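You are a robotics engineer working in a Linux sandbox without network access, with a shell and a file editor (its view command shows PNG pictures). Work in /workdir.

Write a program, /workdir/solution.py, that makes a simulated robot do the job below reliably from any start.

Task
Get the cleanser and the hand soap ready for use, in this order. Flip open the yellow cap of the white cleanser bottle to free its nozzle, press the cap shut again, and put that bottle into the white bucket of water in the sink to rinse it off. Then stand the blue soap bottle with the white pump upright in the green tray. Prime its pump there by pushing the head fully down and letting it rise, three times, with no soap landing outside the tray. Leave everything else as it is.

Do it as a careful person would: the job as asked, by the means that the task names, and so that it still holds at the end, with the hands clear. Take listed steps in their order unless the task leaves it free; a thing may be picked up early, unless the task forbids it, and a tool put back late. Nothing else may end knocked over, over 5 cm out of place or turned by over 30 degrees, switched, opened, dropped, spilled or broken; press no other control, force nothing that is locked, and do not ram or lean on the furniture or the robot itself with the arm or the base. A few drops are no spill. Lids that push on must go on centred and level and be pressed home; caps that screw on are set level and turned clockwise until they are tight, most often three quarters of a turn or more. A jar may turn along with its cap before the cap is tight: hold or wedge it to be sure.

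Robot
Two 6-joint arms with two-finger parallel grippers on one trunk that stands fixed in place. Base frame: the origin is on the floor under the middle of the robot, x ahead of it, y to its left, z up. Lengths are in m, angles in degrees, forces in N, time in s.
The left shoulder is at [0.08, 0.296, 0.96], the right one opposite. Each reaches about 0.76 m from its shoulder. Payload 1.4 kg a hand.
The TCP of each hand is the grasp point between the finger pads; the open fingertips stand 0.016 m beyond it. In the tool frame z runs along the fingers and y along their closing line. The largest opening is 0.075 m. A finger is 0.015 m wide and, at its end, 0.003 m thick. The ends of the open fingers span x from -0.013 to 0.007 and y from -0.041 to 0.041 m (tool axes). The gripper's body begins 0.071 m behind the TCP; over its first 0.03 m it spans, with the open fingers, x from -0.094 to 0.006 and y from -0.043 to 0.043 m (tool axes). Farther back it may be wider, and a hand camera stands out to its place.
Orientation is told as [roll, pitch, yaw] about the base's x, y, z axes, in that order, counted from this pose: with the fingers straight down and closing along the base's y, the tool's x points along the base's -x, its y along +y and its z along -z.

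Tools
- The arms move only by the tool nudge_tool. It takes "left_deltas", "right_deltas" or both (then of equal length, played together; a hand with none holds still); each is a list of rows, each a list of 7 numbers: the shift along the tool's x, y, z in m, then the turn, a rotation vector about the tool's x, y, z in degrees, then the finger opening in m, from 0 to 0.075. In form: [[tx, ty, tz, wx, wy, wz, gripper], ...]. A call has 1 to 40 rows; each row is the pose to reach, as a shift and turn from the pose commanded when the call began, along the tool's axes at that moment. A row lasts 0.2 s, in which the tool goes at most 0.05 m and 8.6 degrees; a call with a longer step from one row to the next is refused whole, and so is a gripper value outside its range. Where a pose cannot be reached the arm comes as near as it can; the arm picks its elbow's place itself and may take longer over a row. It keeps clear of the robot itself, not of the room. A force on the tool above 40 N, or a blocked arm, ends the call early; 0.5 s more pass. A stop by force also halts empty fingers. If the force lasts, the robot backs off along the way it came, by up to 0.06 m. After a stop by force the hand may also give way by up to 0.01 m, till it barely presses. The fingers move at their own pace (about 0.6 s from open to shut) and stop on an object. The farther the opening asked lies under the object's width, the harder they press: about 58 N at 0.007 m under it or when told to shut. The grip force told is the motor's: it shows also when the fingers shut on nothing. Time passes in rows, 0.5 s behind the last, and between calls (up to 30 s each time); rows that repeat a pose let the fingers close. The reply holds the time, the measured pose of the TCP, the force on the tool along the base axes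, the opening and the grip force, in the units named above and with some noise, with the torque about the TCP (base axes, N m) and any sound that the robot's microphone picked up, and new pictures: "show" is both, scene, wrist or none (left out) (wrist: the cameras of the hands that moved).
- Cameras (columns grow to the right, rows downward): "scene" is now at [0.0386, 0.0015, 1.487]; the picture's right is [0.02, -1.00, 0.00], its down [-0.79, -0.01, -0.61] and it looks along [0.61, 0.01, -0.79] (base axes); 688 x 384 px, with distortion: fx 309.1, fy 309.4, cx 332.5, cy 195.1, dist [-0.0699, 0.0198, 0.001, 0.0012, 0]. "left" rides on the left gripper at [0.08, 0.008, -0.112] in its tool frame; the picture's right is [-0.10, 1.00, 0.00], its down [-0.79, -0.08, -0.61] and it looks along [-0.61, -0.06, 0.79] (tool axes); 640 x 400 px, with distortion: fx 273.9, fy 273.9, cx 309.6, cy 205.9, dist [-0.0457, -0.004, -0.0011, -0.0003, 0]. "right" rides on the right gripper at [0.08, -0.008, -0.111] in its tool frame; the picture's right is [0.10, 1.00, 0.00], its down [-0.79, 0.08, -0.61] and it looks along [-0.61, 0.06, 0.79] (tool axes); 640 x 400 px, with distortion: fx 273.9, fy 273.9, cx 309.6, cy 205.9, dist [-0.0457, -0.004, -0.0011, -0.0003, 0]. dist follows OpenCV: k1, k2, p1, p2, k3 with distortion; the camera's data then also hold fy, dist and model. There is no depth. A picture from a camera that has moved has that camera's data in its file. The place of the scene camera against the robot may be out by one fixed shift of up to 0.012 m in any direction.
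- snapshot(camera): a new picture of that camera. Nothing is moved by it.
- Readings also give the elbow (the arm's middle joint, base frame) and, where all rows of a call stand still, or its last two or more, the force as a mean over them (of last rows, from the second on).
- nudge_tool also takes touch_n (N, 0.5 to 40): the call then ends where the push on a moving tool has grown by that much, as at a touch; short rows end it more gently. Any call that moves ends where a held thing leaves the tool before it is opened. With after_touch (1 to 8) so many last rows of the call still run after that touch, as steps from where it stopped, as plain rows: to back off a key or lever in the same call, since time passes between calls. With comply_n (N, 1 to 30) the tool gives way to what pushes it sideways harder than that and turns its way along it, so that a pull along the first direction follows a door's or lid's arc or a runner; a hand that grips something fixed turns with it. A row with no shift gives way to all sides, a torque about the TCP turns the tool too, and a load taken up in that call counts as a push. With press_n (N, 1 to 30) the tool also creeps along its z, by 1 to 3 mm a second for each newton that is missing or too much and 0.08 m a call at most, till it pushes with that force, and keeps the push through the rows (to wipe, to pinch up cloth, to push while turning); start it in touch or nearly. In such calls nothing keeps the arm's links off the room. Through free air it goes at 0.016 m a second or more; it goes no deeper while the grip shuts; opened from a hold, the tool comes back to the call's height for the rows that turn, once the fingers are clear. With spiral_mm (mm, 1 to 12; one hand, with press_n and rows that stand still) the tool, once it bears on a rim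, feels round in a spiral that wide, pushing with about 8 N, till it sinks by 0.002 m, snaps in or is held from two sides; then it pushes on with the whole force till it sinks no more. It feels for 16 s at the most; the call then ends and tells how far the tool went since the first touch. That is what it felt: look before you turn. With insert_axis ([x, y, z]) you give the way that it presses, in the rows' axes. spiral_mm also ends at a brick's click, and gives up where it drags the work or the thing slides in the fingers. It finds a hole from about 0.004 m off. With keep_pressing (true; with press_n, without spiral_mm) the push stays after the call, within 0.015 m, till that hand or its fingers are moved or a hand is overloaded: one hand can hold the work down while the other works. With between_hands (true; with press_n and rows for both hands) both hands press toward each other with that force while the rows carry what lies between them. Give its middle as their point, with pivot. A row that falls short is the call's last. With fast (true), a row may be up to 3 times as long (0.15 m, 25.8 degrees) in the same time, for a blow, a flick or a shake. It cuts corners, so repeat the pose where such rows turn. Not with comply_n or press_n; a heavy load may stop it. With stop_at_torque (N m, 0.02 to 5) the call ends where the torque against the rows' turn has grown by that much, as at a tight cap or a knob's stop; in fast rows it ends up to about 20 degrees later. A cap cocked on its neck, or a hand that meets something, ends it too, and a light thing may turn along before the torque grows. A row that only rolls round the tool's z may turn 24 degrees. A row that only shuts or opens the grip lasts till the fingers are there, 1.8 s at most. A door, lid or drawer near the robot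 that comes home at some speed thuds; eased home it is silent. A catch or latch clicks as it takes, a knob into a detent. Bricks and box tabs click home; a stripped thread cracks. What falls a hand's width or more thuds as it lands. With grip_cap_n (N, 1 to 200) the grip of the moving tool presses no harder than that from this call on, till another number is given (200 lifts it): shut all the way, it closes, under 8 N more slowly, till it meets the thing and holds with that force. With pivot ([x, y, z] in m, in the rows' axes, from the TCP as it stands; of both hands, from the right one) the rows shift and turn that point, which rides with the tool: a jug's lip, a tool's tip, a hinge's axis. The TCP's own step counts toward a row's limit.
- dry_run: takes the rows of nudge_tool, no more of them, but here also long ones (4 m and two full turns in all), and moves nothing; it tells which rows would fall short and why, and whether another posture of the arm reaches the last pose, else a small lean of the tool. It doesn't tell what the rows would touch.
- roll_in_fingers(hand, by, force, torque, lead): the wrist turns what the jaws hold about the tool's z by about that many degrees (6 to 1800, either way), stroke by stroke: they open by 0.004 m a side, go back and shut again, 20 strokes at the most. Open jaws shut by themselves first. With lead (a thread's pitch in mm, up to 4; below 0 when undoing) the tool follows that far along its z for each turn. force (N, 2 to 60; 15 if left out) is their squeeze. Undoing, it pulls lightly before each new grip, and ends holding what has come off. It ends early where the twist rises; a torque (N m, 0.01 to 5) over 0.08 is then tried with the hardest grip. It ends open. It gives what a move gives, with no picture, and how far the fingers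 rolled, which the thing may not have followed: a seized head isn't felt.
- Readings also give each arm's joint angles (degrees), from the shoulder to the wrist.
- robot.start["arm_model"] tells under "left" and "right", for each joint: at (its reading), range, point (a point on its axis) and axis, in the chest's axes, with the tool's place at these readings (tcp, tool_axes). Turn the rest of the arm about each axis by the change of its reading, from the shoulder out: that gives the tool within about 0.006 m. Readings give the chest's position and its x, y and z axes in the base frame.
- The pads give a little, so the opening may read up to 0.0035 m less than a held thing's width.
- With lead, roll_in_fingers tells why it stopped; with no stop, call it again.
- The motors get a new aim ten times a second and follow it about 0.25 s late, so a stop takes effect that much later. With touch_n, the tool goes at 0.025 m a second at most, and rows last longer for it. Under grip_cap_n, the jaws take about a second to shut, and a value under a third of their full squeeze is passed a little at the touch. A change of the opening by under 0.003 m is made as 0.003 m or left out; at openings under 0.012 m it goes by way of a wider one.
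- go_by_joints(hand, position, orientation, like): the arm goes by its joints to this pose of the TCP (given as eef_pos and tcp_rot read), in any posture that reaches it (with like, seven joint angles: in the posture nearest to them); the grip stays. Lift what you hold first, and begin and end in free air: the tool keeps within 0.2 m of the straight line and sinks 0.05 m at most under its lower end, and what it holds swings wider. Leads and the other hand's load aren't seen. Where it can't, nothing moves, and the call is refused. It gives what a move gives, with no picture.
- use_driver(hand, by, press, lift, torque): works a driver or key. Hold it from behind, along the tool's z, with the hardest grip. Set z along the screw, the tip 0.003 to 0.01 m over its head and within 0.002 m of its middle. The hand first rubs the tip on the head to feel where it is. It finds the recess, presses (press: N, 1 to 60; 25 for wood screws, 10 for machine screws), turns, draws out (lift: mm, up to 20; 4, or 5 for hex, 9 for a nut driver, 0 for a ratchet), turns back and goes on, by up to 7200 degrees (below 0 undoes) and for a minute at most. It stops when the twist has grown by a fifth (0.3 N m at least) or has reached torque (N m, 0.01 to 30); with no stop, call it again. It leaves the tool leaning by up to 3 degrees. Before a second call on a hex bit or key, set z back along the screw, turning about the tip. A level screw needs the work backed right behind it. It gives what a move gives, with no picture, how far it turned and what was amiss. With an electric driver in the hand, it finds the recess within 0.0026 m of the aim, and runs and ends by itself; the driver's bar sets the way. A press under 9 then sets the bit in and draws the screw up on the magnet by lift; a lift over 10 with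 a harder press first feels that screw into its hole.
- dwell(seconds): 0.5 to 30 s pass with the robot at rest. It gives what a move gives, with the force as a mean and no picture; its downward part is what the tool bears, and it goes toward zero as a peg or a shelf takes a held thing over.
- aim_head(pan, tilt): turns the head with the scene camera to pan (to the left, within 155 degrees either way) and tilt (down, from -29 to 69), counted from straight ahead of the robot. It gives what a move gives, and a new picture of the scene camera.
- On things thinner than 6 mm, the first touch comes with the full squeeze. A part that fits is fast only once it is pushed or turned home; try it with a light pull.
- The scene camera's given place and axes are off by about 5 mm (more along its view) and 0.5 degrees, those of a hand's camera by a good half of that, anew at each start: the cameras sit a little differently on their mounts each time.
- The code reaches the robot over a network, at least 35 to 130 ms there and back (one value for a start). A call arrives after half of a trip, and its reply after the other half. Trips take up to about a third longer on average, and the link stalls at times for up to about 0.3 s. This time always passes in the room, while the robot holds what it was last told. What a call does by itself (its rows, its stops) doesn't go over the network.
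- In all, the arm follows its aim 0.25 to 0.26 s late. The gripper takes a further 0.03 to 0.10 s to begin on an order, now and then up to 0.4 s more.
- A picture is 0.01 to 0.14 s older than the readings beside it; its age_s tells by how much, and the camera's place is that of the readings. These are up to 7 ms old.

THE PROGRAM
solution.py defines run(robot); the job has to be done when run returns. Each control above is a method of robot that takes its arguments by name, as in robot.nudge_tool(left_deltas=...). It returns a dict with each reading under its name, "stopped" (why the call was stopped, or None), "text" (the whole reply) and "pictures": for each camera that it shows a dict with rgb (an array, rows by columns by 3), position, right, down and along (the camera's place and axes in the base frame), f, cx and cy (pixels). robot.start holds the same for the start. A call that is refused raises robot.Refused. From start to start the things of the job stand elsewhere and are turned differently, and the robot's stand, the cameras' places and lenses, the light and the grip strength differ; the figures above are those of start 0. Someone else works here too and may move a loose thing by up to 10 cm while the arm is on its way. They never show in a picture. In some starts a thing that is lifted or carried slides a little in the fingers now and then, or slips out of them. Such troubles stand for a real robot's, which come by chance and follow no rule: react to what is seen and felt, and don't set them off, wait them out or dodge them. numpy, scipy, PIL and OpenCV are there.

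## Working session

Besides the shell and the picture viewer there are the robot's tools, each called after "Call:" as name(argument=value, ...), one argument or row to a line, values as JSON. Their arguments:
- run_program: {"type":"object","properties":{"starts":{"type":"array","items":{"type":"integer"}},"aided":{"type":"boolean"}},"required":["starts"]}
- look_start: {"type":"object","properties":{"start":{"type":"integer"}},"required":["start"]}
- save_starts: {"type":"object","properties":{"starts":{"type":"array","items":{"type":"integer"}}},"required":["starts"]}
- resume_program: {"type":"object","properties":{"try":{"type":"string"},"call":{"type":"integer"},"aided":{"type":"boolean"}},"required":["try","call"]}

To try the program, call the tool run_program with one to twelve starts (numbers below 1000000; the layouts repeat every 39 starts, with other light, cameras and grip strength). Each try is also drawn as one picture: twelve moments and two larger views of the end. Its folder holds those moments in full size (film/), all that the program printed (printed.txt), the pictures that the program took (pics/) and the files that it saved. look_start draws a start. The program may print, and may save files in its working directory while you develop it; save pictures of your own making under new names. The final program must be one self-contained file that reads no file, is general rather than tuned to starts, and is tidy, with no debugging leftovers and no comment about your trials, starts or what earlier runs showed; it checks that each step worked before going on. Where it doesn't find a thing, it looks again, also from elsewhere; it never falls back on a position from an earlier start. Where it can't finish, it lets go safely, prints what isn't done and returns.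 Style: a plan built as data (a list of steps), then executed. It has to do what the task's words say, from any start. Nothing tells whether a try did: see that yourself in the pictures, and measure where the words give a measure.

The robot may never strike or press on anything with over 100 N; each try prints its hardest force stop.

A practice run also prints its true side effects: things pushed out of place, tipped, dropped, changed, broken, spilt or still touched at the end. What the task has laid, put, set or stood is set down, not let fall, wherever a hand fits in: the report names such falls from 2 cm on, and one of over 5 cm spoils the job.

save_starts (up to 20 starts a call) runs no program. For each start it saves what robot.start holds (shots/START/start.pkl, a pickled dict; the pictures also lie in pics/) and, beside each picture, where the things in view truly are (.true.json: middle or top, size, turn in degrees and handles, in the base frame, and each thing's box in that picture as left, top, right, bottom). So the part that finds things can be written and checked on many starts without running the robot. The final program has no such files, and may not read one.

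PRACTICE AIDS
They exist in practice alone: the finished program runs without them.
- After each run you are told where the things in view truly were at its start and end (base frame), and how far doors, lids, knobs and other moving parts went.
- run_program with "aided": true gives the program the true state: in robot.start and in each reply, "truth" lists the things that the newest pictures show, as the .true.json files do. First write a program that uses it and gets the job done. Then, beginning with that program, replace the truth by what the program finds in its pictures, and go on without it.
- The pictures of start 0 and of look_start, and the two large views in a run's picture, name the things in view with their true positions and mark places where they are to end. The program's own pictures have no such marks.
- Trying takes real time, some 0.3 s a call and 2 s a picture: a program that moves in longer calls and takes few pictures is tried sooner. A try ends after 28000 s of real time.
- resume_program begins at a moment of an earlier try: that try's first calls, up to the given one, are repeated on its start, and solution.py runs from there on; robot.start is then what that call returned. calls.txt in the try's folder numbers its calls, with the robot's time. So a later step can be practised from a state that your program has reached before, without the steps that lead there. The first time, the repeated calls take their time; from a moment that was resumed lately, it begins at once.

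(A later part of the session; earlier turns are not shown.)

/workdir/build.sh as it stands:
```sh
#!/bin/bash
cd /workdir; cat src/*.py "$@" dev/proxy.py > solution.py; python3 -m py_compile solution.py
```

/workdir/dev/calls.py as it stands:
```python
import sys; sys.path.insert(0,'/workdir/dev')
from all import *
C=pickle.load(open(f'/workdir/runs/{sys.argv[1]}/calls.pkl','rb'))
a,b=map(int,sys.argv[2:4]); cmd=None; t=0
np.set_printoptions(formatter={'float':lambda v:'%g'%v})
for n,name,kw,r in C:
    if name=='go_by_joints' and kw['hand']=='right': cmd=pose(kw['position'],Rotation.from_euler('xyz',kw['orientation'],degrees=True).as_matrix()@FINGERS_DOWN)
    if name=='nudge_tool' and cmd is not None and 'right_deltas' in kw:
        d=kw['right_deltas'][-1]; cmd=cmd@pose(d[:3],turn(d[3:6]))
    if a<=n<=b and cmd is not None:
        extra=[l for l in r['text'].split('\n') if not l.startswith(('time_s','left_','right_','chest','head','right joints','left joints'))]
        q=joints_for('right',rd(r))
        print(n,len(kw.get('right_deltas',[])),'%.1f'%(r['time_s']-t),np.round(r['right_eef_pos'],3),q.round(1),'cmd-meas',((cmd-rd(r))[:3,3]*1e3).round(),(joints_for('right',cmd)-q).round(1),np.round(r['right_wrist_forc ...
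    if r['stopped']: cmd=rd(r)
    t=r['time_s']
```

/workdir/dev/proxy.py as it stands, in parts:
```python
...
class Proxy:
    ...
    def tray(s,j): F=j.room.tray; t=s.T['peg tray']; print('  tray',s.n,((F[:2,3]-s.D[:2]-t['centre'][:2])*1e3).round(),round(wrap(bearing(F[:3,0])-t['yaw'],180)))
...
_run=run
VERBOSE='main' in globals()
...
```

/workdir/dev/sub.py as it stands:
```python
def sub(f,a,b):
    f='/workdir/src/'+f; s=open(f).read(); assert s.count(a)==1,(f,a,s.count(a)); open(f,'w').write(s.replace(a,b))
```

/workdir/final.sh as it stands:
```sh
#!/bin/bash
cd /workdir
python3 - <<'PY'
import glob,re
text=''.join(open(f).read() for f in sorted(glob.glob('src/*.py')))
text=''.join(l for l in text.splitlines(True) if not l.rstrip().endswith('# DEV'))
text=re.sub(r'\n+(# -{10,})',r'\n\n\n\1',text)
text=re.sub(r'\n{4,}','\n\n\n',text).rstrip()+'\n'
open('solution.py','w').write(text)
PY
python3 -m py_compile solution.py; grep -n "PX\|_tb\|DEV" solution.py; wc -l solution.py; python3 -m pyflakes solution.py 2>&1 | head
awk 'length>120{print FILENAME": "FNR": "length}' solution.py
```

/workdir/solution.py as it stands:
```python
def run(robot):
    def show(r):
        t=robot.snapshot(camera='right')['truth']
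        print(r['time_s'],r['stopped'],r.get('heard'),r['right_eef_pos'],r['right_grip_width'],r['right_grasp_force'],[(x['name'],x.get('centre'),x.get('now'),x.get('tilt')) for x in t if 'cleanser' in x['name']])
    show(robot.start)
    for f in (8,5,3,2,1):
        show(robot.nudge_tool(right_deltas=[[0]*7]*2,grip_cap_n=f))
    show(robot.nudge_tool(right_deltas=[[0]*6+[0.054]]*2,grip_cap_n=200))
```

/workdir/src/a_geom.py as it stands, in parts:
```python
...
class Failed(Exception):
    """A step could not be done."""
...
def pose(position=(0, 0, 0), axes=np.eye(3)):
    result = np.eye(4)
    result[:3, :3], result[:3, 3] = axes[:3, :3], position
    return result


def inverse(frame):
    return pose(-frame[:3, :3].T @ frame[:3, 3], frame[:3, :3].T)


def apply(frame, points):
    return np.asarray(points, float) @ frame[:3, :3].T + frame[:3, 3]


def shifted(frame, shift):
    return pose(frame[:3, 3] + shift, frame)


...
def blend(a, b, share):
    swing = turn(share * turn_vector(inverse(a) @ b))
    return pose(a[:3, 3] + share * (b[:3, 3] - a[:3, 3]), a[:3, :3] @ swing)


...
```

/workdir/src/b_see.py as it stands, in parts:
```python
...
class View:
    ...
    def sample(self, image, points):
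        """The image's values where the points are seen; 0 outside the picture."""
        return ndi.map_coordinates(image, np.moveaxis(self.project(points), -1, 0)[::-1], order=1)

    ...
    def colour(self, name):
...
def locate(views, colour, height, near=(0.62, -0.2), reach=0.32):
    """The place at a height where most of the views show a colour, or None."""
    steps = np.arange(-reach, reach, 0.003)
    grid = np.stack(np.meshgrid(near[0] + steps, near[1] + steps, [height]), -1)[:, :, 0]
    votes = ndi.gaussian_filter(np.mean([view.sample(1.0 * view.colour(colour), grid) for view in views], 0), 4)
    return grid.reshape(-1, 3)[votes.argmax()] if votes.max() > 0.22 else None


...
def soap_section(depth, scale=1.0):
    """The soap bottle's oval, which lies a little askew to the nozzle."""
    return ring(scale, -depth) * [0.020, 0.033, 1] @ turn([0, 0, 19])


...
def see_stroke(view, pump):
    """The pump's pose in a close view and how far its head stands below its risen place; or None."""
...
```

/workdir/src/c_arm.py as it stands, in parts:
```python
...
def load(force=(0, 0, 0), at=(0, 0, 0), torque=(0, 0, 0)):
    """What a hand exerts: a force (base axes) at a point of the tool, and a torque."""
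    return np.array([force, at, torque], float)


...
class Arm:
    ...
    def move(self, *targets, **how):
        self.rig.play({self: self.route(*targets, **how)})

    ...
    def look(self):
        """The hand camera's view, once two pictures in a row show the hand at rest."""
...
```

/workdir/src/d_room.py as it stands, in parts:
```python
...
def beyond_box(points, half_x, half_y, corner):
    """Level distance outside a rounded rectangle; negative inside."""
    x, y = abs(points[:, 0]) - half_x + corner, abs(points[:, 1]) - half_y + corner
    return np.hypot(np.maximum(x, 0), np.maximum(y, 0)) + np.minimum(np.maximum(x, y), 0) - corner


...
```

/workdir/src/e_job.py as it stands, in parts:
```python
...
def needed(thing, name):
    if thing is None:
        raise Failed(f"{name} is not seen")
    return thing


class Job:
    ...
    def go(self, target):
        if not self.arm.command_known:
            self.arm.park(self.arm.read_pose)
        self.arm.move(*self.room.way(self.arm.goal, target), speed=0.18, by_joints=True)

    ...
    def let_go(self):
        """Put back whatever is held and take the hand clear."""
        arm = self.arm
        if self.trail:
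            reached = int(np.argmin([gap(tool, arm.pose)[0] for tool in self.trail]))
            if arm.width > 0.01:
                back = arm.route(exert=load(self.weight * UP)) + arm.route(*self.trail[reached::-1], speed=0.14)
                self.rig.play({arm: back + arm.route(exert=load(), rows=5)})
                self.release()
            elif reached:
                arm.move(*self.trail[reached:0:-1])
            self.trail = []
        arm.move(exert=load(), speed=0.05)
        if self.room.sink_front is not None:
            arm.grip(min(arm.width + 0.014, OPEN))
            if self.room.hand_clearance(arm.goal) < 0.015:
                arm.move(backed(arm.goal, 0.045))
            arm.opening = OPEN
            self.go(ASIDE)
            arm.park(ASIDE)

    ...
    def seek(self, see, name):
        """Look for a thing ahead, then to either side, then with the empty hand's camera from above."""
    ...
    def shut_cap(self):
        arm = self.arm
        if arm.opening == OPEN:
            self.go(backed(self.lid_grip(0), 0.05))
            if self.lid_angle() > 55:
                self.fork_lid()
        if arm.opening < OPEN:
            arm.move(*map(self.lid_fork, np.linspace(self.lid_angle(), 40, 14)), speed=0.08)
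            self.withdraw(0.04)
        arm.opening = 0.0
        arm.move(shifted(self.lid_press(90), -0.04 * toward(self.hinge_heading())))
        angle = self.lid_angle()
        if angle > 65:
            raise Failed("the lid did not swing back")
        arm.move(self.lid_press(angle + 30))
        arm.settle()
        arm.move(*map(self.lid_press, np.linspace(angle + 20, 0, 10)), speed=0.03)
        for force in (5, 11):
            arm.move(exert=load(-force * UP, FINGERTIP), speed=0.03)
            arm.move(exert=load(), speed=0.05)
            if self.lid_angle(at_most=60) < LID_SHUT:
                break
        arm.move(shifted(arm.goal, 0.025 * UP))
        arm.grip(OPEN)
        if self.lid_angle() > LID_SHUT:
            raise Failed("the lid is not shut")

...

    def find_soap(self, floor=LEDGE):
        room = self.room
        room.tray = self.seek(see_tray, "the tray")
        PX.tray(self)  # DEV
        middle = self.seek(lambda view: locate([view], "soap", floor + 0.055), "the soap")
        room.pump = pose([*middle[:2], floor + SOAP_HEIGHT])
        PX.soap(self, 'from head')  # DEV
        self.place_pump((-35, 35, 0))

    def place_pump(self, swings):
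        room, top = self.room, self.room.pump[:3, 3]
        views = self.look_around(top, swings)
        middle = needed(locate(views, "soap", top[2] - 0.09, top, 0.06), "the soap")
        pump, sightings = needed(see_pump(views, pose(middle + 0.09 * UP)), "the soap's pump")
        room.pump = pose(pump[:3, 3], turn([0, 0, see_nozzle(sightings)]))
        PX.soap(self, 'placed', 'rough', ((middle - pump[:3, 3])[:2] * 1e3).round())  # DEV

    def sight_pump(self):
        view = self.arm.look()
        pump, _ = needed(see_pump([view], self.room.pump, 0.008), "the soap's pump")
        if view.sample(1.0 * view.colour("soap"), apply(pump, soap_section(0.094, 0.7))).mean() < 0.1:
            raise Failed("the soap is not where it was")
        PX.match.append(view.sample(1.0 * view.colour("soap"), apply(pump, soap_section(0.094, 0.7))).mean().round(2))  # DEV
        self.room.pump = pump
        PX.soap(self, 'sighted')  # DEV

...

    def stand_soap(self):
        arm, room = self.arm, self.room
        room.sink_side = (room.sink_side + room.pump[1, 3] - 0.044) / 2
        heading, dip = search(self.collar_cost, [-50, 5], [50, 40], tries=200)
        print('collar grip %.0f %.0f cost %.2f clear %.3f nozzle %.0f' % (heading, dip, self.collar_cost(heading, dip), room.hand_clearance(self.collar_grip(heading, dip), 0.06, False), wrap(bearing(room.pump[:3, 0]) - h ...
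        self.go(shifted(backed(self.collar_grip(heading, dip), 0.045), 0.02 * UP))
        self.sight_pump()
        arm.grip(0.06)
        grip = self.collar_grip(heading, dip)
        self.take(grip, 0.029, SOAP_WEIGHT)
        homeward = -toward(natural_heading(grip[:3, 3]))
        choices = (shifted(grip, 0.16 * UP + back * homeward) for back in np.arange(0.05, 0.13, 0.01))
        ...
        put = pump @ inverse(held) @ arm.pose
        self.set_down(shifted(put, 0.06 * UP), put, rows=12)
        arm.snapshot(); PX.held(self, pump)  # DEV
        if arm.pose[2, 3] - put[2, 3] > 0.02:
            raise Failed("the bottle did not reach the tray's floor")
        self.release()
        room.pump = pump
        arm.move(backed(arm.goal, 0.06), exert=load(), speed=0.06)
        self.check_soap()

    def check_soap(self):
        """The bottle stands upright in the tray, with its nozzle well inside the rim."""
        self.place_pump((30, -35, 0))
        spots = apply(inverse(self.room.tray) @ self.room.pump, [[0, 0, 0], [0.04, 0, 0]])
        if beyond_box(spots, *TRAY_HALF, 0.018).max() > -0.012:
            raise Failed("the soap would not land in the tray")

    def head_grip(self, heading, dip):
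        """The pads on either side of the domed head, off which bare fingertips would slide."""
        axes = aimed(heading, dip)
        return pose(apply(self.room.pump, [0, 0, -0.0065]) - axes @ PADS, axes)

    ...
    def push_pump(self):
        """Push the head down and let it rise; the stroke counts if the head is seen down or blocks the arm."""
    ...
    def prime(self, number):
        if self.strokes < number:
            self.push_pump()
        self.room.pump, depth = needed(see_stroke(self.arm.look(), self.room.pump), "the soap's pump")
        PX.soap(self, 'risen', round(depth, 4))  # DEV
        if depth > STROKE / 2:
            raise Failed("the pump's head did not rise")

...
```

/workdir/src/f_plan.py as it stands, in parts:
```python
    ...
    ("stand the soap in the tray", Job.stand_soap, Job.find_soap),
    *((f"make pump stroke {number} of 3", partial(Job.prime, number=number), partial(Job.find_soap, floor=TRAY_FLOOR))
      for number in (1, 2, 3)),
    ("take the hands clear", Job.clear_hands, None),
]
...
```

```bash
cd /workdir/dev && python3 - <<'EOF'
from sub import sub
sub('e_job.py','''        if view.sample(1.0 * view.colour("soap"), apply(pump, soap_section(0.094, 0.7))).mean() < 0.1:
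            raise Failed("the soap is not where it was")
        PX.match.append(view.sample(1.0 * view.colour("soap"), apply(pump, soap_section(0.094, 0.7))).mean().round(2))  # DEV
''','''        if view.sample(1.0 - view.colour("soap"), apply(pump, soap_section(0.094, 0.7))).mean() > 0.9:
            raise Failed("the soap is not where it was")
        PX.match.append(view.sample(1.0 - view.colour("soap"), apply(pump, soap_section(0.094, 0.7))).mean().round(2))  # DEV
''')
sub('e_job.py','''            elif reached:
                arm.move(*self.trail[reached:0:-1])
''','''            else:
                highest = int(np.argmax([tool[2, 3] for tool in self.trail]))
                arm.move(*self.trail[highest:reached][::-1] or self.trail[max(reached, highest - 1):highest + 1])
''')
sub('e_job.py','''        """Put back whatever is held and take the hand clear."""''','''        """Put back whatever is held, or rise above what has slipped out, and take the hand clear."""''')
sub('e_job.py','''    def find_soap(self, floor=LEDGE):
        room = self.room
        room.tray = self.seek(see_tray, "the tray")
        PX.tray(self)  # DEV
        middle = self.seek(lambda view: locate([view], "soap", floor + 0.055), "the soap")
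        room.pump = pose([*middle[:2], floor + SOAP_HEIGHT])
''','''    def spot_pump(self, view):
        """Where the pump roughly is, with the bottle beside the sink or on its ledge; or None."""
        for floor in (TRAY_FLOOR, LEDGE):
            middle = locate([view], "soap", floor + 0.055)
            if middle is not None and (floor == LEDGE or middle[1] < self.room.sink_side - 0.02):
                return pose([*middle[:2], floor + SOAP_HEIGHT])
        return None

    def find_soap(self):
        self.room.tray = self.seek(see_tray, "the tray")
        PX.tray(self)  # DEV
        self.room.pump = self.seek(self.spot_pump, "the soap")
''')
sub('e_job.py','''    def stand_soap(self):
        arm, room = self.arm, self.room
        room.sink_side = (room.sink_side + room.pump[1, 3] - 0.044) / 2
''','''    def carry_soap(self):
        arm, room = self.arm, self.room
        if room.pump[1, 3] > room.sink_side:
            room.sink_side = (room.sink_side + room.pump[1, 3] - 0.044) / 2
''')
sub('e_job.py','''        self.check_soap()

    def check_soap(self):
        """The bottle stands upright in the tray, with its nozzle well inside the rim."""
        self.place_pump((30, -35, 0))
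        spots = apply(inverse(self.room.tray) @ self.room.pump, [[0, 0, 0], [0.04, 0, 0]])
        if beyond_box(spots, *TRAY_HALF, 0.018).max() > -0.012:
            raise Failed("the soap would not land in the tray")
''','''
    def soap_in_tray(self):
        """Whether the upright bottle and its nozzle are well inside the tray's rim."""
        spots = apply(inverse(self.room.tray) @ self.room.pump, [[0, 0, 0], [0.04, 0, 0]])
        return beyond_box(spots, *TRAY_HALF, 0.018).max() < -0.012

    def stand_soap(self):
        if not self.soap_in_tray():
            self.carry_soap()
            self.place_pump((30, -35, 0))
        if not self.soap_in_tray():
            raise Failed("the soap would not land in the tray")
''')
sub('e_job.py','''        if self.strokes < number:
            self.push_pump()
        self.room.pump, depth = needed(see_stroke(self.arm.look(), self.room.pump), "the soap's pump")
''','''        if self.strokes < number:
            self.push_pump()
        pump, depth = needed(see_stroke(self.arm.look(), self.room.pump), "the soap's pump")
        self.room.pump = blend(self.room.pump, pump, 0.6)
''')
sub('e_job.py','''        if arm.opening == OPEN:
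            self.go(shifted(self.head_grip(*how), 0.028 * UP))
''','''        if arm.opening == OPEN:
            self.go(shifted(self.head_grip(*how), 0.028 * UP))
''')
sub('f_plan.py','''    *((f"make pump stroke {number} of 3", partial(Job.prime, number=number), partial(Job.find_soap, floor=TRAY_FLOOR))
      for number in (1, 2, 3)),
''','''    ("make pump stroke 1 of 3", partial(Job.prime, number=1), Job.find_soap),
    ("make pump stroke 2 of 3", partial(Job.prime, number=2), Job.find_soap),
    ("make pump stroke 3 of 3", partial(Job.prime, number=3), Job.find_soap),
''')
EOF
cd ..; sed -n '/def let_go/,/# Looking/p' src/e_job.py
```

```text
    def let_go(self):
        """Put back whatever is held, or rise above what has slipped out, and take the hand clear."""
        arm = self.arm
        if self.trail:
            reached = int(np.argmin([gap(tool, arm.pose)[0] for tool in self.trail]))
            if arm.width > 0.01:
                back = arm.route(exert=load(self.weight * UP)) + arm.route(*self.trail[reached::-1], speed=0.14)
                self.rig.play({arm: back + arm.route(exert=load(), rows=5)})
                self.release()
            else:
                highest = int(np.argmax([tool[2, 3] for tool in self.trail]))
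                arm.move(*self.trail[highest:reached][::-1] or self.trail[max(reached, highest - 1):highest + 1])
            self.trail = []
        arm.move(exert=load(), speed=0.05)
        if self.room.sink_front is not None:
            arm.grip(min(arm.width + 0.014, OPEN))
            if self.room.hand_clearance(arm.goal) < 0.015:
                arm.move(backed(arm.goal, 0.045))
            arm.opening = OPEN
            self.go(ASIDE)
            arm.park(ASIDE)

    # Looking
```

```bash
cd /workdir/dev && python3 - <<'EOF'
from sub import sub
sub('e_job.py','''                highest = int(np.argmax([tool[2, 3] for tool in self.trail]))
                arm.move(*self.trail[highest:reached][::-1] or self.trail[max(reached, highest - 1):highest + 1])
''','''                first, last = sorted((reached, np.argmax([tool[2, 3] for tool in self.trail])))
                higher = [tool for tool in self.trail[first:last + 1] if tool[2, 3] > arm.pose[2, 3]]
                arm.move(*sorted(higher, key=lambda tool: tool[2, 3]), exert=load())
''')
sub('e_job.py','''        if self.strokes < number:
            self.push_pump()
''','''        if self.strokes < number:
            self.stand_soap()
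            self.push_pump()
''')
EOF
cd ..; ./build.sh; grep -l "left the tool" runs/*/dev.txt
```

```text
runs/023_start52/dev.txt
runs/028_start9/dev.txt
runs/031_start25/dev.txt
runs/032_start30/dev.txt
runs/032_start31/dev.txt
runs/039_start127/dev.txt
```

Call:
run_program(
  starts=[127,25,30,31,157,160,163,168],
  aided=true,
)

```text
start 127: the program ran to its end; ended at 248 s after 190 calls; force stops 0; side effects: none; picture: runs/041_start127/film.png
truly, at the start (base frame, m): cream cleanser flip lid middle [0.647, -0.259, 1.038], turned to -0.0 degrees (shut 0.0, open 150.0); cream cleanser middle [0.647, -0.259, 0.931], turned -139.0 degrees; bucket middle [0.703, 0.029, 0.751], turned -84.0 degrees; hand soap bottle middle [0.756, -0.249, 0.894], turned 172.0 degrees; hand soap pump middle [0.759, -0.248, 0.976], slid to -0.0 (shut 0.0, open 0.009); peg tray middle [0.505, -0.404, 0.934], turned 171.0 degrees
truly, at the end (base frame, m): cream cleanser flip lid middle [0.685, -0.061, 0.836], turned to -0.0 degrees (shut 0.0, open 150.0); cream cleanser middle [0.685, -0.061, 0.729], turned -149.0 degrees; bucket middle [0.702, 0.029, 0.751], turned -84.0 degrees; hand soap bottle middle [0.475, -0.4, 0.984], turned 148.0 degrees; hand soap pump middle [0.479, -0.4, 1.066], slid to -0.0 (shut 0.0, open 0.009); peg tray middle [0.505, -0.404, 0.934], turned 171.0 degrees; soil level dial middle [0.631, -0.604, 1.024], turned to 76.0 degrees (shut 0.0, open 114.0); washer lid middle [0.317, -0.861, 0.911], turned to -0.0 degrees (shut 0.0, open 103.0); wash temperature dial middle [0.631, -0.712, 1.024], turned to 76.0 degrees (shut 0.0, open 114.0)
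truly, parts that move: cream cleanser flip lid turns from 0 (shut) to 150 (open) degrees: -0 at the start, -0 to 143.8 on the way, -0 at the end; hand soap pump slides from 0 (shut) to 9 (open) mm: -0 at the start, -0 to 9 on the way, -0 at the end; soil level dial turns from 0 (shut) to 114 (open) degrees: 76 at the start, 76 to 76 on the way, 76 at the end; bucket handle turns from 0 (shut) to 164 (open) degrees: -0 at the start, -0 to -0 on the way, -0 at the end; wash temperature dial turns from 0 (shut) to 114 (open) degrees: 76 at the start, 76 to 76 on the way, 76 at the end; washer lid turns from 0 (shut) to 103 (open) degrees: -0 at the start, -0 to -0 on the way, -0 at the end; swivel spout turns from -35 (shut) to 60 (open) degrees: 35.5 at the start, 35.5 to 35.5 on the way, 35.5 at the end; cold tap handle turns from 0 (shut) to 80 (open) degrees: 0 at the start, 0 to 0 on the way, 0 at the end
All steps are done.

start 25: the program ran to its end; ended at 219 s after 169 calls; force stops 0; side effects: none; picture: runs/041_start25/film.png
truly, at the start (base frame, m): cream cleanser flip lid middle [0.6, -0.264, 1.038], turned to -0.0 degrees (shut 0.0, open 150.0); cream cleanser middle [0.6, -0.264, 0.931], turned 30.0 degrees; bucket middle [0.653, 0.029, 0.751], turned -84.0 degrees; hand soap bottle middle [0.75, -0.257, 0.894], turned -53.0 degrees; hand soap pump middle [0.747, -0.255, 0.976], slid to -0.0 (shut 0.0, open 0.009); peg tray middle [0.5, -0.415, 0.934], turned 0.0 degrees; bucket handle middle [0.667, -0.106, 0.886], turned to -0.0 degrees (shut 0.0, open 164.0); tall plastic cup middle [0.665, -0.182, 0.695], turned -90.0 degrees; measuring cup middle [0.727, 0.362, 0.957], turned -63.0 degrees
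truly, at the end (base frame, m): cream cleanser flip lid middle [0.685, 0.052, 0.836], turned to -0.0 degrees (shut 0.0, open 150.0); cream cleanser middle [0.685, 0.052, 0.729], turned 52.0 degrees; bucket middle [0.653, 0.029, 0.751], turned -84.0 degrees; hand soap bottle middle [0.507, -0.426, 0.984], turned -40.0 degrees; peg tray top [0.5, -0.415, 0.918], turned 0.0 degrees; hand soap pump middle [0.504, -0.425, 1.066], slid to -0.0 (shut 0.0, open 0.009); peg tray middle [0.5, -0.415, 0.934], turned 0.0 degrees; soil level dial middle [0.581, -0.604, 1.024], turned to 76.0 degrees (shut 0.0, open 114.0); wash temperature dial middle [0.581, -0.712, 1.024], turned to 76.0 degrees (shut 0.0, open 114.0); washer lid middle [0.267, -0.861, 0.911], turned to -0.0 degrees (shut 0.0, open 103.0)
truly, parts that move: cream cleanser flip lid turns from 0 (shut) to 150 (open) degrees: -0 at the start, -0 to 144.1 on the way, -0 at the end; hand soap pump slides from 0 (shut) to 9 (open) mm: -0 at the start, -0 to 9 on the way, -0 at the end; bucket handle turns from 0 (shut) to 164 (open) degrees: -0 at the start, -0 to -0 on the way, -0 at the end; soil level dial turns from 0 (shut) to 114 (open) degrees: 76 at the start, 76 to 76 on the way, 76 at the end; wash temperature dial turns from 0 (shut) to 114 (open) degrees: 76 at the start, 76 to 76 on the way, 76 at the end; washer lid turns from 0 (shut) to 103 (open) degrees: -0 at the start, -0 to -0 on the way, -0 at the end; swivel spout turns from -35 (shut) to 60 (open) degrees: 35.5 at the start, 35.5 to 35.5 on the way, 35.5 at the end; castile soap pump slides from 0 (shut) to 9 (open) mm: -0 at the start, -0 to -0 on the way, -0 at the end
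All steps are done.

start 30: the program ran to its end; ended at 230 s after 171 calls; force stops 0; side effects: none; picture: runs/041_start30/film.png
truly, at the start (base frame, m): cream cleanser flip lid middle [0.58, -0.215, 1.038], turned to -0.0 degrees (shut 0.0, open 150.0); cream cleanser middle [0.58, -0.215, 0.931], turned -166.0 degrees; bucket middle [0.64, 0.112, 0.751], turned 93.0 degrees; hand soap bottle middle [0.695, -0.225, 0.894], turned 107.0 degrees; hand soap pump middle [0.697, -0.227, 0.976], slid to -0.0 (shut 0.0, open 0.009); peg tray middle [0.5, -0.365, 0.934], turned 0.0 degrees; bucket handle middle [0.634, 0.248, 0.886], turned to -0.0 degrees (shut 0.0, open 164.0); tall plastic cup middle [0.665, -0.132, 0.695], turned -90.0 degrees; soil level dial middle [0.581, -0.554, 1.024], turned to 76.0 degrees (shut 0.0, open 114.0)
truly, at the end (base frame, m): cream cleanser flip lid middle [0.601, 0.049, 0.836], turned to -0.0 degrees (shut 0.0, open 150.0); cream cleanser middle [0.601, 0.048, 0.729], turned -172.0 degrees; bucket middle [0.64, 0.112, 0.751], turned 93.0 degrees; hand soap bottle middle [0.477, -0.361, 0.984], turned 134.0 degrees; hand soap pump middle [0.48, -0.363, 1.066], slid to -0.0 (shut 0.0, open 0.009); peg tray middle [0.5, -0.365, 0.934], turned 0.0 degrees; soil level dial middle [0.581, -0.554, 1.024], turned to 76.0 degrees (shut 0.0, open 114.0); wash temperature dial middle [0.581, -0.662, 1.024], turned to 76.0 degrees (shut 0.0, open 114.0); washer lid middle [0.267, -0.811, 0.911], turned to -0.0 degrees (shut 0.0, open 103.0)
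truly, parts that move: cream cleanser flip lid turns from 0 (shut) to 150 (open) degrees: -0 at the start, -0 to 145.1 on the way, -0 at the end; hand soap pump slides from 0 (shut) to 9 (open) mm: -0 at the start, -0 to 9 on the way, -0 at the end; bucket handle turns from 0 (shut) to 164 (open) degrees: -0 at the start, -0 to -0 on the way, -0 at the end; soil level dial turns from 0 (shut) to 114 (open) degrees: 76 at the start, 76 to 76 on the way, 76 at the end; outlet test button slides from 0 (shut) to 2 (open) mm: -0 at the start, -0 to -0 on the way, -0 at the end; wash temperature dial turns from 0 (shut) to 114 (open) degrees: 76 at the start, 76 to 76 on the way, 76 at the end; washer lid turns from 0 (shut) to 103 (open) degrees: -0 at the start, -0 to -0 on the way, -0 at the end; washer cycle dial turns from 0 (shut) to 225 (open) degrees: 0 at the start, 0 to 0 on the way, 0 at the end
All steps are done.

start 31: the program ran to its end; ended at 264 s after 199 calls; force stops 0; side effects: none; picture: runs/041_start31/film.png
truly, at the start (base frame, m): cream cleanser flip lid middle [0.637, -0.213, 1.038], turned to -0.0 degrees (shut 0.0, open 150.0); cream cleanser middle [0.637, -0.213, 0.931], turned -28.0 degrees; bucket middle [0.653, 0.079, 0.751], turned -84.0 degrees; hand soap bottle middle [0.776, -0.218, 0.894], turned -86.0 degrees; hand soap pump middle [0.774, -0.215, 0.976], slid to -0.0 (shut 0.0, open 0.009); peg tray middle [0.501, -0.365, 0.934], turned 0.0 degrees; bucket handle middle [0.667, -0.056, 0.886], turned to -0.0 degrees (shut 0.0, open 164.0); tall plastic cup middle [0.665, -0.132, 0.695], turned -90.0 degrees; soil level dial middle [0.581, -0.554, 1.024], turned to 76.0 degrees (shut 0.0, open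 114.0)
truly, at the end (base frame, m): cream cleanser flip lid middle [0.684, 0.101, 0.836], turned to -0.0 degrees (shut 0.0, open 150.0); cream cleanser middle [0.684, 0.102, 0.729], turned 56.0 degrees; bucket middle [0.653, 0.079, 0.751], turned -84.0 degrees; hand soap bottle middle [0.493, -0.368, 0.984], turned -45.0 degrees; peg tray top [0.501, -0.365, 0.918], turned 0.0 degrees; hand soap pump middle [0.49, -0.366, 1.066], slid to -0.0 (shut 0.0, open 0.009); peg tray middle [0.501, -0.365, 0.934], turned 0.0 degrees; soil level dial middle [0.581, -0.554, 1.024], turned to 76.0 degrees (shut 0.0, open 114.0); wash temperature dial middle [0.581, -0.662, 1.024], turned to 76.0 degrees (shut 0.0, open 114.0); washer lid middle [0.267, -0.811, 0.911], turned to -0.0 degrees (shut 0.0, open 103.0); washer cycle dial middle [0.577, -0.815, 1.015], turned to 0.0 degrees (shut 0.0, open 225.0)
truly, parts that move: cream cleanser flip lid turns from 0 (shut) to 150 (open) degrees: -0 at the start, -0 to 144.8 on the way, -0 at the end; hand soap pump slides from 0 (shut) to 9 (open) mm: -0 at the start, -0 to 9 on the way, -0 at the end; bucket handle turns from 0 (shut) to 164 (open) degrees: -0 at the start, -0 to -0 on the way, -0 at the end; soil level dial turns from 0 (shut) to 114 (open) degrees: 76 at the start, 76 to 76 on the way, 76 at the end; outlet test button slides from 0 (shut) to 2 (open) mm: -0 at the start, -0 to -0 on the way, -0 at the end; outlet reset button slides from 0 (shut) to 2 (open) mm: -0 at the start, -0 to -0 on the way, -0 at the end; wash temperature dial turns from 0 (shut) to 114 (open) degrees: 76 at the start, 76 to 76 on the way, 76 at the end; washer lid turns from 0 (shut) to 103 (open) degrees: -0 at the start, -0 to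 -0 on the way, -0 at the end
All steps are done.

start 157: the program ran to its end; ended at 222 s after 169 calls; force stops 0; side effects: none; picture: runs/041_start157/film.png
truly, at the start (base frame, m): cream cleanser flip lid middle [0.613, -0.207, 1.038], turned to -0.0 degrees (shut 0.0, open 150.0); cream cleanser middle [0.613, -0.207, 0.931], turned 10.0 degrees; bucket middle [0.753, 0.079, 0.751], turned -84.0 degrees; hand soap bottle middle [0.78, -0.218, 0.894], turned 119.0 degrees; hand soap pump middle [0.782, -0.22, 0.976], slid to -0.0 (shut 0.0, open 0.009); peg tray middle [0.571, -0.371, 0.934], turned -179.0 degrees; measuring cup middle [0.827, 0.412, 0.957], turned -63.0 degrees
truly, at the end (base frame, m): cream cleanser flip lid middle [0.755, -0.004, 0.836], turned to -0.0 degrees (shut 0.0, open 150.0); cream cleanser middle [0.755, -0.004, 0.729], turned 39.0 degrees; bucket middle [0.753, 0.079, 0.751], turned -84.0 degrees; hand soap bottle middle [0.51, -0.368, 0.984], turned 140.0 degrees; hand soap pump middle [0.513, -0.37, 1.066], slid to -0.0 (shut 0.0, open 0.009); peg tray middle [0.571, -0.371, 0.934], turned -179.0 degrees; washer lid middle [0.367, -0.811, 0.911], turned to -0.0 degrees (shut 0.0, open 103.0); soil level dial middle [0.681, -0.554, 1.024], turned to 76.0 degrees (shut 0.0, open 114.0); wash temperature dial middle [0.681, -0.662, 1.024], turned to 76.0 degrees (shut 0.0, open 114.0)
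truly, parts that move: cream cleanser flip lid turns from 0 (shut) to 150 (open) degrees: -0 at the start, -0 to 141.4 on the way, -0 at the end; hand soap pump slides from 0 (shut) to 9 (open) mm: -0 at the start, -0 to 9 on the way, -0 at the end; soil level dial turns from 0 (shut) to 114 (open) degrees: 76 at the start, 76 to 76 on the way, 76 at the end; swivel spout turns from -35 (shut) to 60 (open) degrees: 35.5 at the start, 35.5 to 35.5 on the way, 35.5 at the end; washer lid turns from 0 (shut) to 103 (open) degrees: -0 at the start, -0 to -0 on the way, -0 at the end; wash temperature dial turns from 0 (shut) to 114 (open) degrees: 76 at the start, 76 to 76 on the way, 76 at the end; bucket handle turns from 0 (shut) to 164 (open) degrees: -0 at the start, -0 to -0 on the way, -0 at the end; castile soap pump slides from 0 (shut) to 9 (open) mm: -0 at the start, -0 to -0 on the way, -0 at the end
All steps are done.

start 160: the program ran to its end; ended at 236 s after 174 calls; force stops 0; side effects: none; picture: runs/041_start160/film.png
truly, at the start (base frame, m): cream cleanser flip lid middle [0.544, -0.205, 1.038], turned to -0.0 degrees (shut 0.0, open 150.0); cream cleanser middle [0.544, -0.205, 0.931], turned -1.0 degrees; bucket middle [0.653, 0.079, 0.751], turned -84.0 degrees; hand soap bottle middle [0.759, -0.211, 0.894], turned -132.0 degrees; hand soap pump middle [0.76, -0.208, 0.976], slid to -0.0 (shut 0.0, open 0.009); peg tray middle [0.5, -0.365, 0.934], turned 0.0 degrees; bucket handle middle [0.667, -0.056, 0.886], turned to -0.0 degrees (shut 0.0, open 164.0); tall plastic cup middle [0.665, -0.132, 0.695], turned -90.0 degrees; soil level dial middle [0.581, -0.554, 1.024], turned to 76.0 degrees (shut 0.0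, open 114.0)
truly, at the end (base frame, m): cream cleanser flip lid middle [0.66, 0.107, 0.836], turned to -0.0 degrees (shut 0.0, open 150.0); cream cleanser middle [0.659, 0.107, 0.729], turned 65.0 degrees; bucket middle [0.653, 0.079, 0.751], turned -84.0 degrees; hand soap bottle middle [0.482, -0.37, 0.984], turned 170.0 degrees; peg tray top [0.5, -0.365, 0.918], turned 0.0 degrees; hand soap pump middle [0.485, -0.37, 1.066], slid to -0.0 (shut 0.0, open 0.009); peg tray middle [0.5, -0.365, 0.934], turned 0.0 degrees; soil level dial middle [0.581, -0.554, 1.024], turned to 76.0 degrees (shut 0.0, open 114.0); wash temperature dial middle [0.581, -0.662, 1.024], turned to 76.0 degrees (shut 0.0, open 114.0); washer lid middle [0.267, -0.811, 0.911], turned to -0.0 degrees (shut 0.0, open 103.0)
truly, parts that move: cream cleanser flip lid turns from 0 (shut) to 150 (open) degrees: -0 at the start, -0 to 144 on the way, -0 at the end; hand soap pump slides from 0 (shut) to 9 (open) mm: -0 at the start, -0 to 9 on the way, -0 at the end; bucket handle turns from 0 (shut) to 164 (open) degrees: -0 at the start, -0 to -0 on the way, -0 at the end; soil level dial turns from 0 (shut) to 114 (open) degrees: 76 at the start, 76 to 76 on the way, 76 at the end; outlet test button slides from 0 (shut) to 2 (open) mm: -0 at the start, -0 to -0 on the way, -0 at the end; outlet reset button slides from 0 (shut) to 2 (open) mm: -0 at the start, -0 to -0 on the way, -0 at the end; wash temperature dial turns from 0 (shut) to 114 (open) degrees: 76 at the start, 76 to 76 on the way, 76 at the end; washer lid turns from 0 (shut) to 103 (open) degrees: -0 at the start, -0 to -0 on the way, -0 at the end
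All steps are done.

start 163: the program ran to its end; ended at 307 s after 237 calls; force stops 0; side effects: none; picture: runs/041_start163/film.png
truly, at the start (base frame, m): cream cleanser flip lid middle [0.631, -0.255, 1.038], turned to -0.0 degrees (shut 0.0, open 150.0); cream cleanser middle [0.631, -0.255, 0.931], turned -20.0 degrees; bucket middle [0.653, 0.029, 0.751], turned -84.0 degrees; hand soap bottle middle [0.729, -0.257, 0.894], turned 101.0 degrees; hand soap pump middle [0.731, -0.26, 0.976], slid to -0.0 (shut 0.0, open 0.009); peg tray middle [0.5, -0.415, 0.934], turned 0.0 degrees; bucket handle middle [0.667, -0.106, 0.886], turned to -0.0 degrees (shut 0.0, open 164.0); tall plastic cup middle [0.665, -0.182, 0.695], turned -90.0 degrees; measuring cup middle [0.727, 0.362, 0.957], turned -63.0 degrees
truly, at the end (base frame, m): cream cleanser flip lid middle [0.696, 0.035, 0.836], turned to -0.0 degrees (shut 0.0, open 150.0); cream cleanser middle [0.696, 0.035, 0.729], turned 48.0 degrees; bucket middle [0.653, 0.029, 0.751], turned -84.0 degrees; hand soap bottle middle [0.482, -0.41, 0.984], turned 130.0 degrees; peg tray top [0.5, -0.415, 0.918], turned 0.0 degrees; hand soap pump middle [0.485, -0.412, 1.066], slid to -0.0 (shut 0.0, open 0.009); peg tray middle [0.5, -0.415, 0.934], turned 0.0 degrees; soil level dial middle [0.581, -0.604, 1.024], turned to 76.0 degrees (shut 0.0, open 114.0); wash temperature dial middle [0.581, -0.712, 1.024], turned to 76.0 degrees (shut 0.0, open 114.0); washer lid middle [0.267, -0.861, 0.911], turned to -0.0 degrees (shut 0.0, open 103.0)
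truly, parts that move: cream cleanser flip lid turns from 0 (shut) to 150 (open) degrees: -0 at the start, -0 to 144.1 on the way, -0 at the end; hand soap pump slides from 0 (shut) to 9 (open) mm: -0 at the start, -0 to 9 on the way, -0 at the end; bucket handle turns from 0 (shut) to 164 (open) degrees: -0 at the start, -0 to -0 on the way, -0 at the end; soil level dial turns from 0 (shut) to 114 (open) degrees: 76 at the start, 76 to 76 on the way, 76 at the end; wash temperature dial turns from 0 (shut) to 114 (open) degrees: 76 at the start, 76 to 76 on the way, 76 at the end; washer lid turns from 0 (shut) to 103 (open) degrees: -0 at the start, -0 to -0 on the way, -0 at the end; swivel spout turns from -35 (shut) to 60 (open) degrees: 35.5 at the start, 35.5 to 35.5 on the way, 35.5 at the end; cold tap handle turns from 0 (shut) to 80 (open) degrees: 0 at the start, 0 to 0 on the way, 0 at the end
  !! 81 stopped in row 6 (right hand): the held thing left the tool; the commanded pose is now the measured one
Could not put the cleanser into the bucket: stopped in row 6 (right hand): the held thing left the tool; the commanded pose is now the measured one
All steps are done.

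start 168: the program ran to its end; ended at 227 s after 176 calls; force stops 0; side effects: none; picture: runs/041_start168/film.png
truly, at the start (base frame, m): cream cleanser flip lid middle [0.584, -0.206, 1.038], turned to -0.0 degrees (shut 0.0, open 150.0); cream cleanser middle [0.584, -0.206, 0.931], turned 34.0 degrees; bucket middle [0.653, 0.079, 0.751], turned -84.0 degrees; hand soap bottle middle [0.745, -0.214, 0.894], turned 132.0 degrees; hand soap pump middle [0.748, -0.216, 0.976], slid to -0.0 (shut 0.0, open 0.009); peg tray middle [0.567, -0.376, 0.934], turned -3.0 degrees; bucket handle middle [0.667, -0.056, 0.886], turned to -0.0 degrees (shut 0.0, open 164.0); tall plastic cup middle [0.665, -0.132, 0.695], turned -90.0 degrees; soil level dial middle [0.581, -0.554, 1.024], turned to 76.0 degrees (shut 0.0, open 114.0)
truly, at the end (base frame, m): cream cleanser flip lid middle [0.673, 0.108, 0.836], turned to -0.0 degrees (shut 0.0, open 150.0); cream cleanser middle [0.673, 0.108, 0.729], turned 55.0 degrees; bucket middle [0.653, 0.079, 0.751], turned -84.0 degrees; hand soap bottle middle [0.524, -0.374, 0.984], turned 139.0 degrees; hand soap pump middle [0.527, -0.375, 1.066], slid to -0.0 (shut 0.0, open 0.009); soil level dial middle [0.581, -0.554, 1.024], turned to 76.0 degrees (shut 0.0, open 114.0); peg tray middle [0.567, -0.376, 0.934], turned -3.0 degrees; wash temperature dial middle [0.581, -0.662, 1.024], turned to 76.0 degrees (shut 0.0, open 114.0); washer lid middle [0.267, -0.811, 0.911], turned to -0.0 degrees (shut 0.0, open 103.0); washer cycle dial middle [0.577, -0.815, 1.015], turned to 0.0 degrees (shut 0.0, open 225.0)
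truly, parts that move: cream cleanser flip lid turns from 0 (shut) to 150 (open) degrees: -0 at the start, -0 to 146.2 on the way, -0 at the end; hand soap pump slides from 0 (shut) to 9 (open) mm: -0 at the start, -0 to 9 on the way, -0 at the end; bucket handle turns from 0 (shut) to 164 (open) degrees: -0 at the start, -0 to -0 on the way, -0 at the end; soil level dial turns from 0 (shut) to 114 (open) degrees: 76 at the start, 76 to 76 on the way, 76 at the end; outlet test button slides from 0 (shut) to 2 (open) mm: -0 at the start, -0 to -0 on the way, -0 at the end; outlet reset button slides from 0 (shut) to 2 (open) mm: -0 at the start, -0 to -0 on the way, -0 at the end; wash temperature dial turns from 0 (shut) to 114 (open) degrees: 76 at the start, 76 to 76 on the way, 76 at the end; washer lid turns from 0 (shut) to 103 (open) degrees: -0 at the start, -0 to -0 on the way, -0 at the end
All steps are done.
```

```bash
cd /workdir && cat > dev/replay.py <<'EOF'

RUN,UPTO='039_start127',132
class Replay:
    def __init__(s,live):
        d='/workdir/runs/'+RUN
        s.L=_pk.load(open(d+'/log.pkl','rb')); s.C={c[0]:c for c in _pk.load(open(d+'/calls.pkl','rb'))}
        s.start=_pk.load(open('/workdir/shots/%s/start.pkl'%RUN.split('start')[1],'rb')); s.live=live; s.n=0; s.Refused=live.Refused
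    def __getattr__(s,name):
        def f(**kw):
            s.n+=1
            if s.n>UPTO: return getattr(s.live,name)(**kw)
            r=dict(s.C[s.n][3]) if s.n in s.C else {}
            assert name==(s.C[s.n][1] if s.n in s.C else 'snapshot'),(s.n,name)
            r['pictures']={l['cam']:l['pic'] for l in s.L if l['n']==s.n}
            for l in s.L:
                if l['n']==s.n: r['truth']=l['truth']
            return r
        return f
def main(px):
    px._r=Replay(px._r); px.start=px._r.start
    global VERBOSE; VERBOSE=False
    _run(px)
EOF
./build.sh dev/replay.py; python3 dev/calls.py 041_start163 80 88 | cut -c1-150
```

```text
80 2 1.4 [0.636 -0.258 1.022] [11 -60.2 63 29.1 -29 18.2] cmd-meas [0 -2 -6] [-0.3 0.4 0.4 -0.2 0.3 -0.3] [1 1 2] 
81 7 2.2 [0.633 -0.261 1.158] [11.6 -60.6 38.2 46.4 -32.4 20.4] cmd-meas [-8 3 25] [0.7 2.7 -10.9 8.9 -1.2 1.4] [-0 -0 1] stopped in row 6 (right hand
82 1 0.8 [0.633 -0.261 1.158] [11.6 -60.6 38.1 46.5 -32.5 20.5] cmd-meas [-0 -0 -0] [-0 -0.1 0.1 -0.1 0.1 -0.1] [-0 -0 0] 
83 1 0.8 [0.633 -0.261 1.158] [11.6 -60.6 38.1 46.5 -32.5 20.5] cmd-meas [-0 -0 -0] [-0 -0.1 0.1 -0.1 0.1 -0.1] [-1 1 -1] 
84 2 1.2 [0.633 -0.26 1.158] [11.6 -60.6 38.1 46.5 -32.6 20.5] cmd-meas [-0 -0 -0] [-0.1 -0.1 0.1 -0.1 0.1 -0.1] [-2 -1 -1] 
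85 0 0.8 [0.633 -0.261 1.158] [11.6 -60.6 38.1 46.5 -32.5 20.5] cmd-meas [0 0 -0] [0 0 -0 0 -0 0] [-0 -1 0] 
86 16 3.8 [0.297 -0.465 1.093] [-43.1 -104.5 82.3 78.3 20.8 -24.6] cmd-meas [-4 3 -1] [-0.3 -0.5 0.4 0.7 0.4 -0.4] [3 -1 2] 
87 0 0.9 [0.298 -0.468 1.098] [-43 -104.4 81.3 78.3 20.5 -26] cmd-meas [2 -2 2] [-0.1 0.4 -0.7 -0.1 0.1 -0.6] [-1 2 -4] 
88 0 1.0 [0.298 -0.468 1.098] [-43 -104.4 81.3 78.4 20.5 -26] cmd-meas [2 -2 2] [-0.1 0.4 -0.6 -0.1 0.1 -0.6] [-2 1 -2] 
```

Call:
save_starts(
  starts=[127],
)

```text
shots/127: start.pkl, pics/000_scene.true.json, pics/000_right.true.json, pics/000_left.true.json
```

Call:
resume_program(
  try="039_start127",
  call=132,
  aided=true,
)

```text
start 127: the program ran to its end; ended at 301 s after 87 calls; force stops 0; side effects: none; picture: runs/043_start127/film.png
truly, at the start (base frame, m): cream cleanser flip lid middle [0.647, -0.259, 1.038], turned to -0.0 degrees (shut 0.0, open 150.0); cream cleanser middle [0.647, -0.259, 0.931], turned -139.0 degrees; bucket middle [0.703, 0.029, 0.751], turned -84.0 degrees; hand soap bottle middle [0.756, -0.249, 0.894], turned 172.0 degrees; hand soap pump middle [0.759, -0.248, 0.976], slid to -0.0 (shut 0.0, open 0.009); peg tray middle [0.505, -0.404, 0.934], turned 171.0 degrees
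truly, at the end (base frame, m): cream cleanser flip lid middle [0.685, -0.063, 0.836], turned to -0.0 degrees (shut 0.0, open 150.0); cream cleanser middle [0.685, -0.063, 0.729], turned -150.0 degrees; bucket middle [0.702, 0.029, 0.751], turned -84.0 degrees; hand soap bottle middle [0.478, -0.4, 0.984], turned 158.0 degrees; hand soap pump middle [0.481, -0.4, 1.066], slid to -0.0 (shut 0.0, open 0.009); peg tray middle [0.505, -0.404, 0.934], turned 171.0 degrees; soil level dial middle [0.631, -0.604, 1.024], turned to 76.0 degrees (shut 0.0, open 114.0); washer lid middle [0.317, -0.861, 0.911], turned to -0.0 degrees (shut 0.0, open 103.0); wash temperature dial middle [0.631, -0.712, 1.024], turned to 76.0 degrees (shut 0.0, open 114.0)
truly, parts that move: cream cleanser flip lid turns from 0 (shut) to 150 (open) degrees: -0 at the start, -0 to 143.6 on the way, -0 at the end; hand soap pump slides from 0 (shut) to 9 (open) mm: -0 at the start, -0 to 9 on the way, -0 at the end; soil level dial turns from 0 (shut) to 114 (open) degrees: 76 at the start, 76 to 76 on the way, 76 at the end; bucket handle turns from 0 (shut) to 164 (open) degrees: -0 at the start, -0 to -0 on the way, -0 at the end; wash temperature dial turns from 0 (shut) to 114 (open) degrees: 76 at the start, 76 to 76 on the way, 76 at the end; washer lid turns from 0 (shut) to 103 (open) degrees: -0 at the start, -0 to -0 on the way, -0 at the end; swivel spout turns from -35 (shut) to 60 (open) degrees: 35.5 at the start, 35.5 to 35.5 on the way, 35.5 at the end; cold tap handle turns from 0 (shut) to 80 (open) degrees: 0 at the start, 0 to 0 on the way, 0 at the end
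MOVED 1 2.4 hand soap bottle [0.743, -0.251, 0.894] 173.0 [0.756, -0.249, 0.894] 172.0
  !! 132 stopped in row 6 (right hand): the held thing left the tool; the commanded pose is now the measured one
Could not stand the soap in the tray: stopped in row 6 (right hand): the held thing left the tool; the commanded pose is now the measured one
All steps are done.
```

```bash
cd /workdir && sed -i 's/; python3 -m pyflakes solution.py 2>&1 | head//' final.sh && ./final.sh && cp solution.py final_v2.py.txt && grep -n "#" solution.py | grep -v "# ---" | cut -c1-170; grep -n "open(\|print(" solution.py
```

```text
1510 solution.py
91:# Joints: swivel, upper arm's dip, elbow's bend, wrist's pitch, yaw and roll.
94:JOINT_STIFFNESS = np.array([80.0, 80, 80, 10, 10, 10])        # N m / rad
95:JOINT_FRICTION = np.array([0.25, 0.45, 0.45, 0.5, 0.4, 0.45])  # lag in degrees
165:        self.joints, self.hidden = None, np.zeros(grey.shape, bool)   # the arm's posture, and what it covers
273:# The cap's frame lies in the middle of its top, with x towards the lid's tab.
383:# The pump's frame lies in the middle of its risen head's top, with x along the nozzle.
937:# Joint angles at which the hand camera overlooks the sink from well above it.
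946:RISES = np.array([0, 0.02, 0.04, 0.06, 0.08, 0.105, 0.14, 0.19, 0.25, 0.305])   # over the bucket's floor
972:        self.trail, self.weight = [], 0.0   # the way that a held thing has come, and its weight
975:    # Moving about
1039:    # Looking
1081:        # The further off an arm's readings are, the less steady it is near full stretch.
1126:    # The flip lid
1238:    # The bucket
1274:            sway = min((rise - least) / 0.08, 1) ** 2   # none while the fingers are around the standing bottle's cap
1322:    # The soap
1439:        # The push eases for the picture, since an arm that stays far behind its command is stopped.
1472:# Each step: what it achieves, how it is done, and how things are found anew before it is tried again.
1505:            print(f"Could not {aim}: {trouble}")
1508:            print("Not done: " + "; ".join(step[0] for step in PLAN[index:]))
1510:    print("All steps are done.")
```

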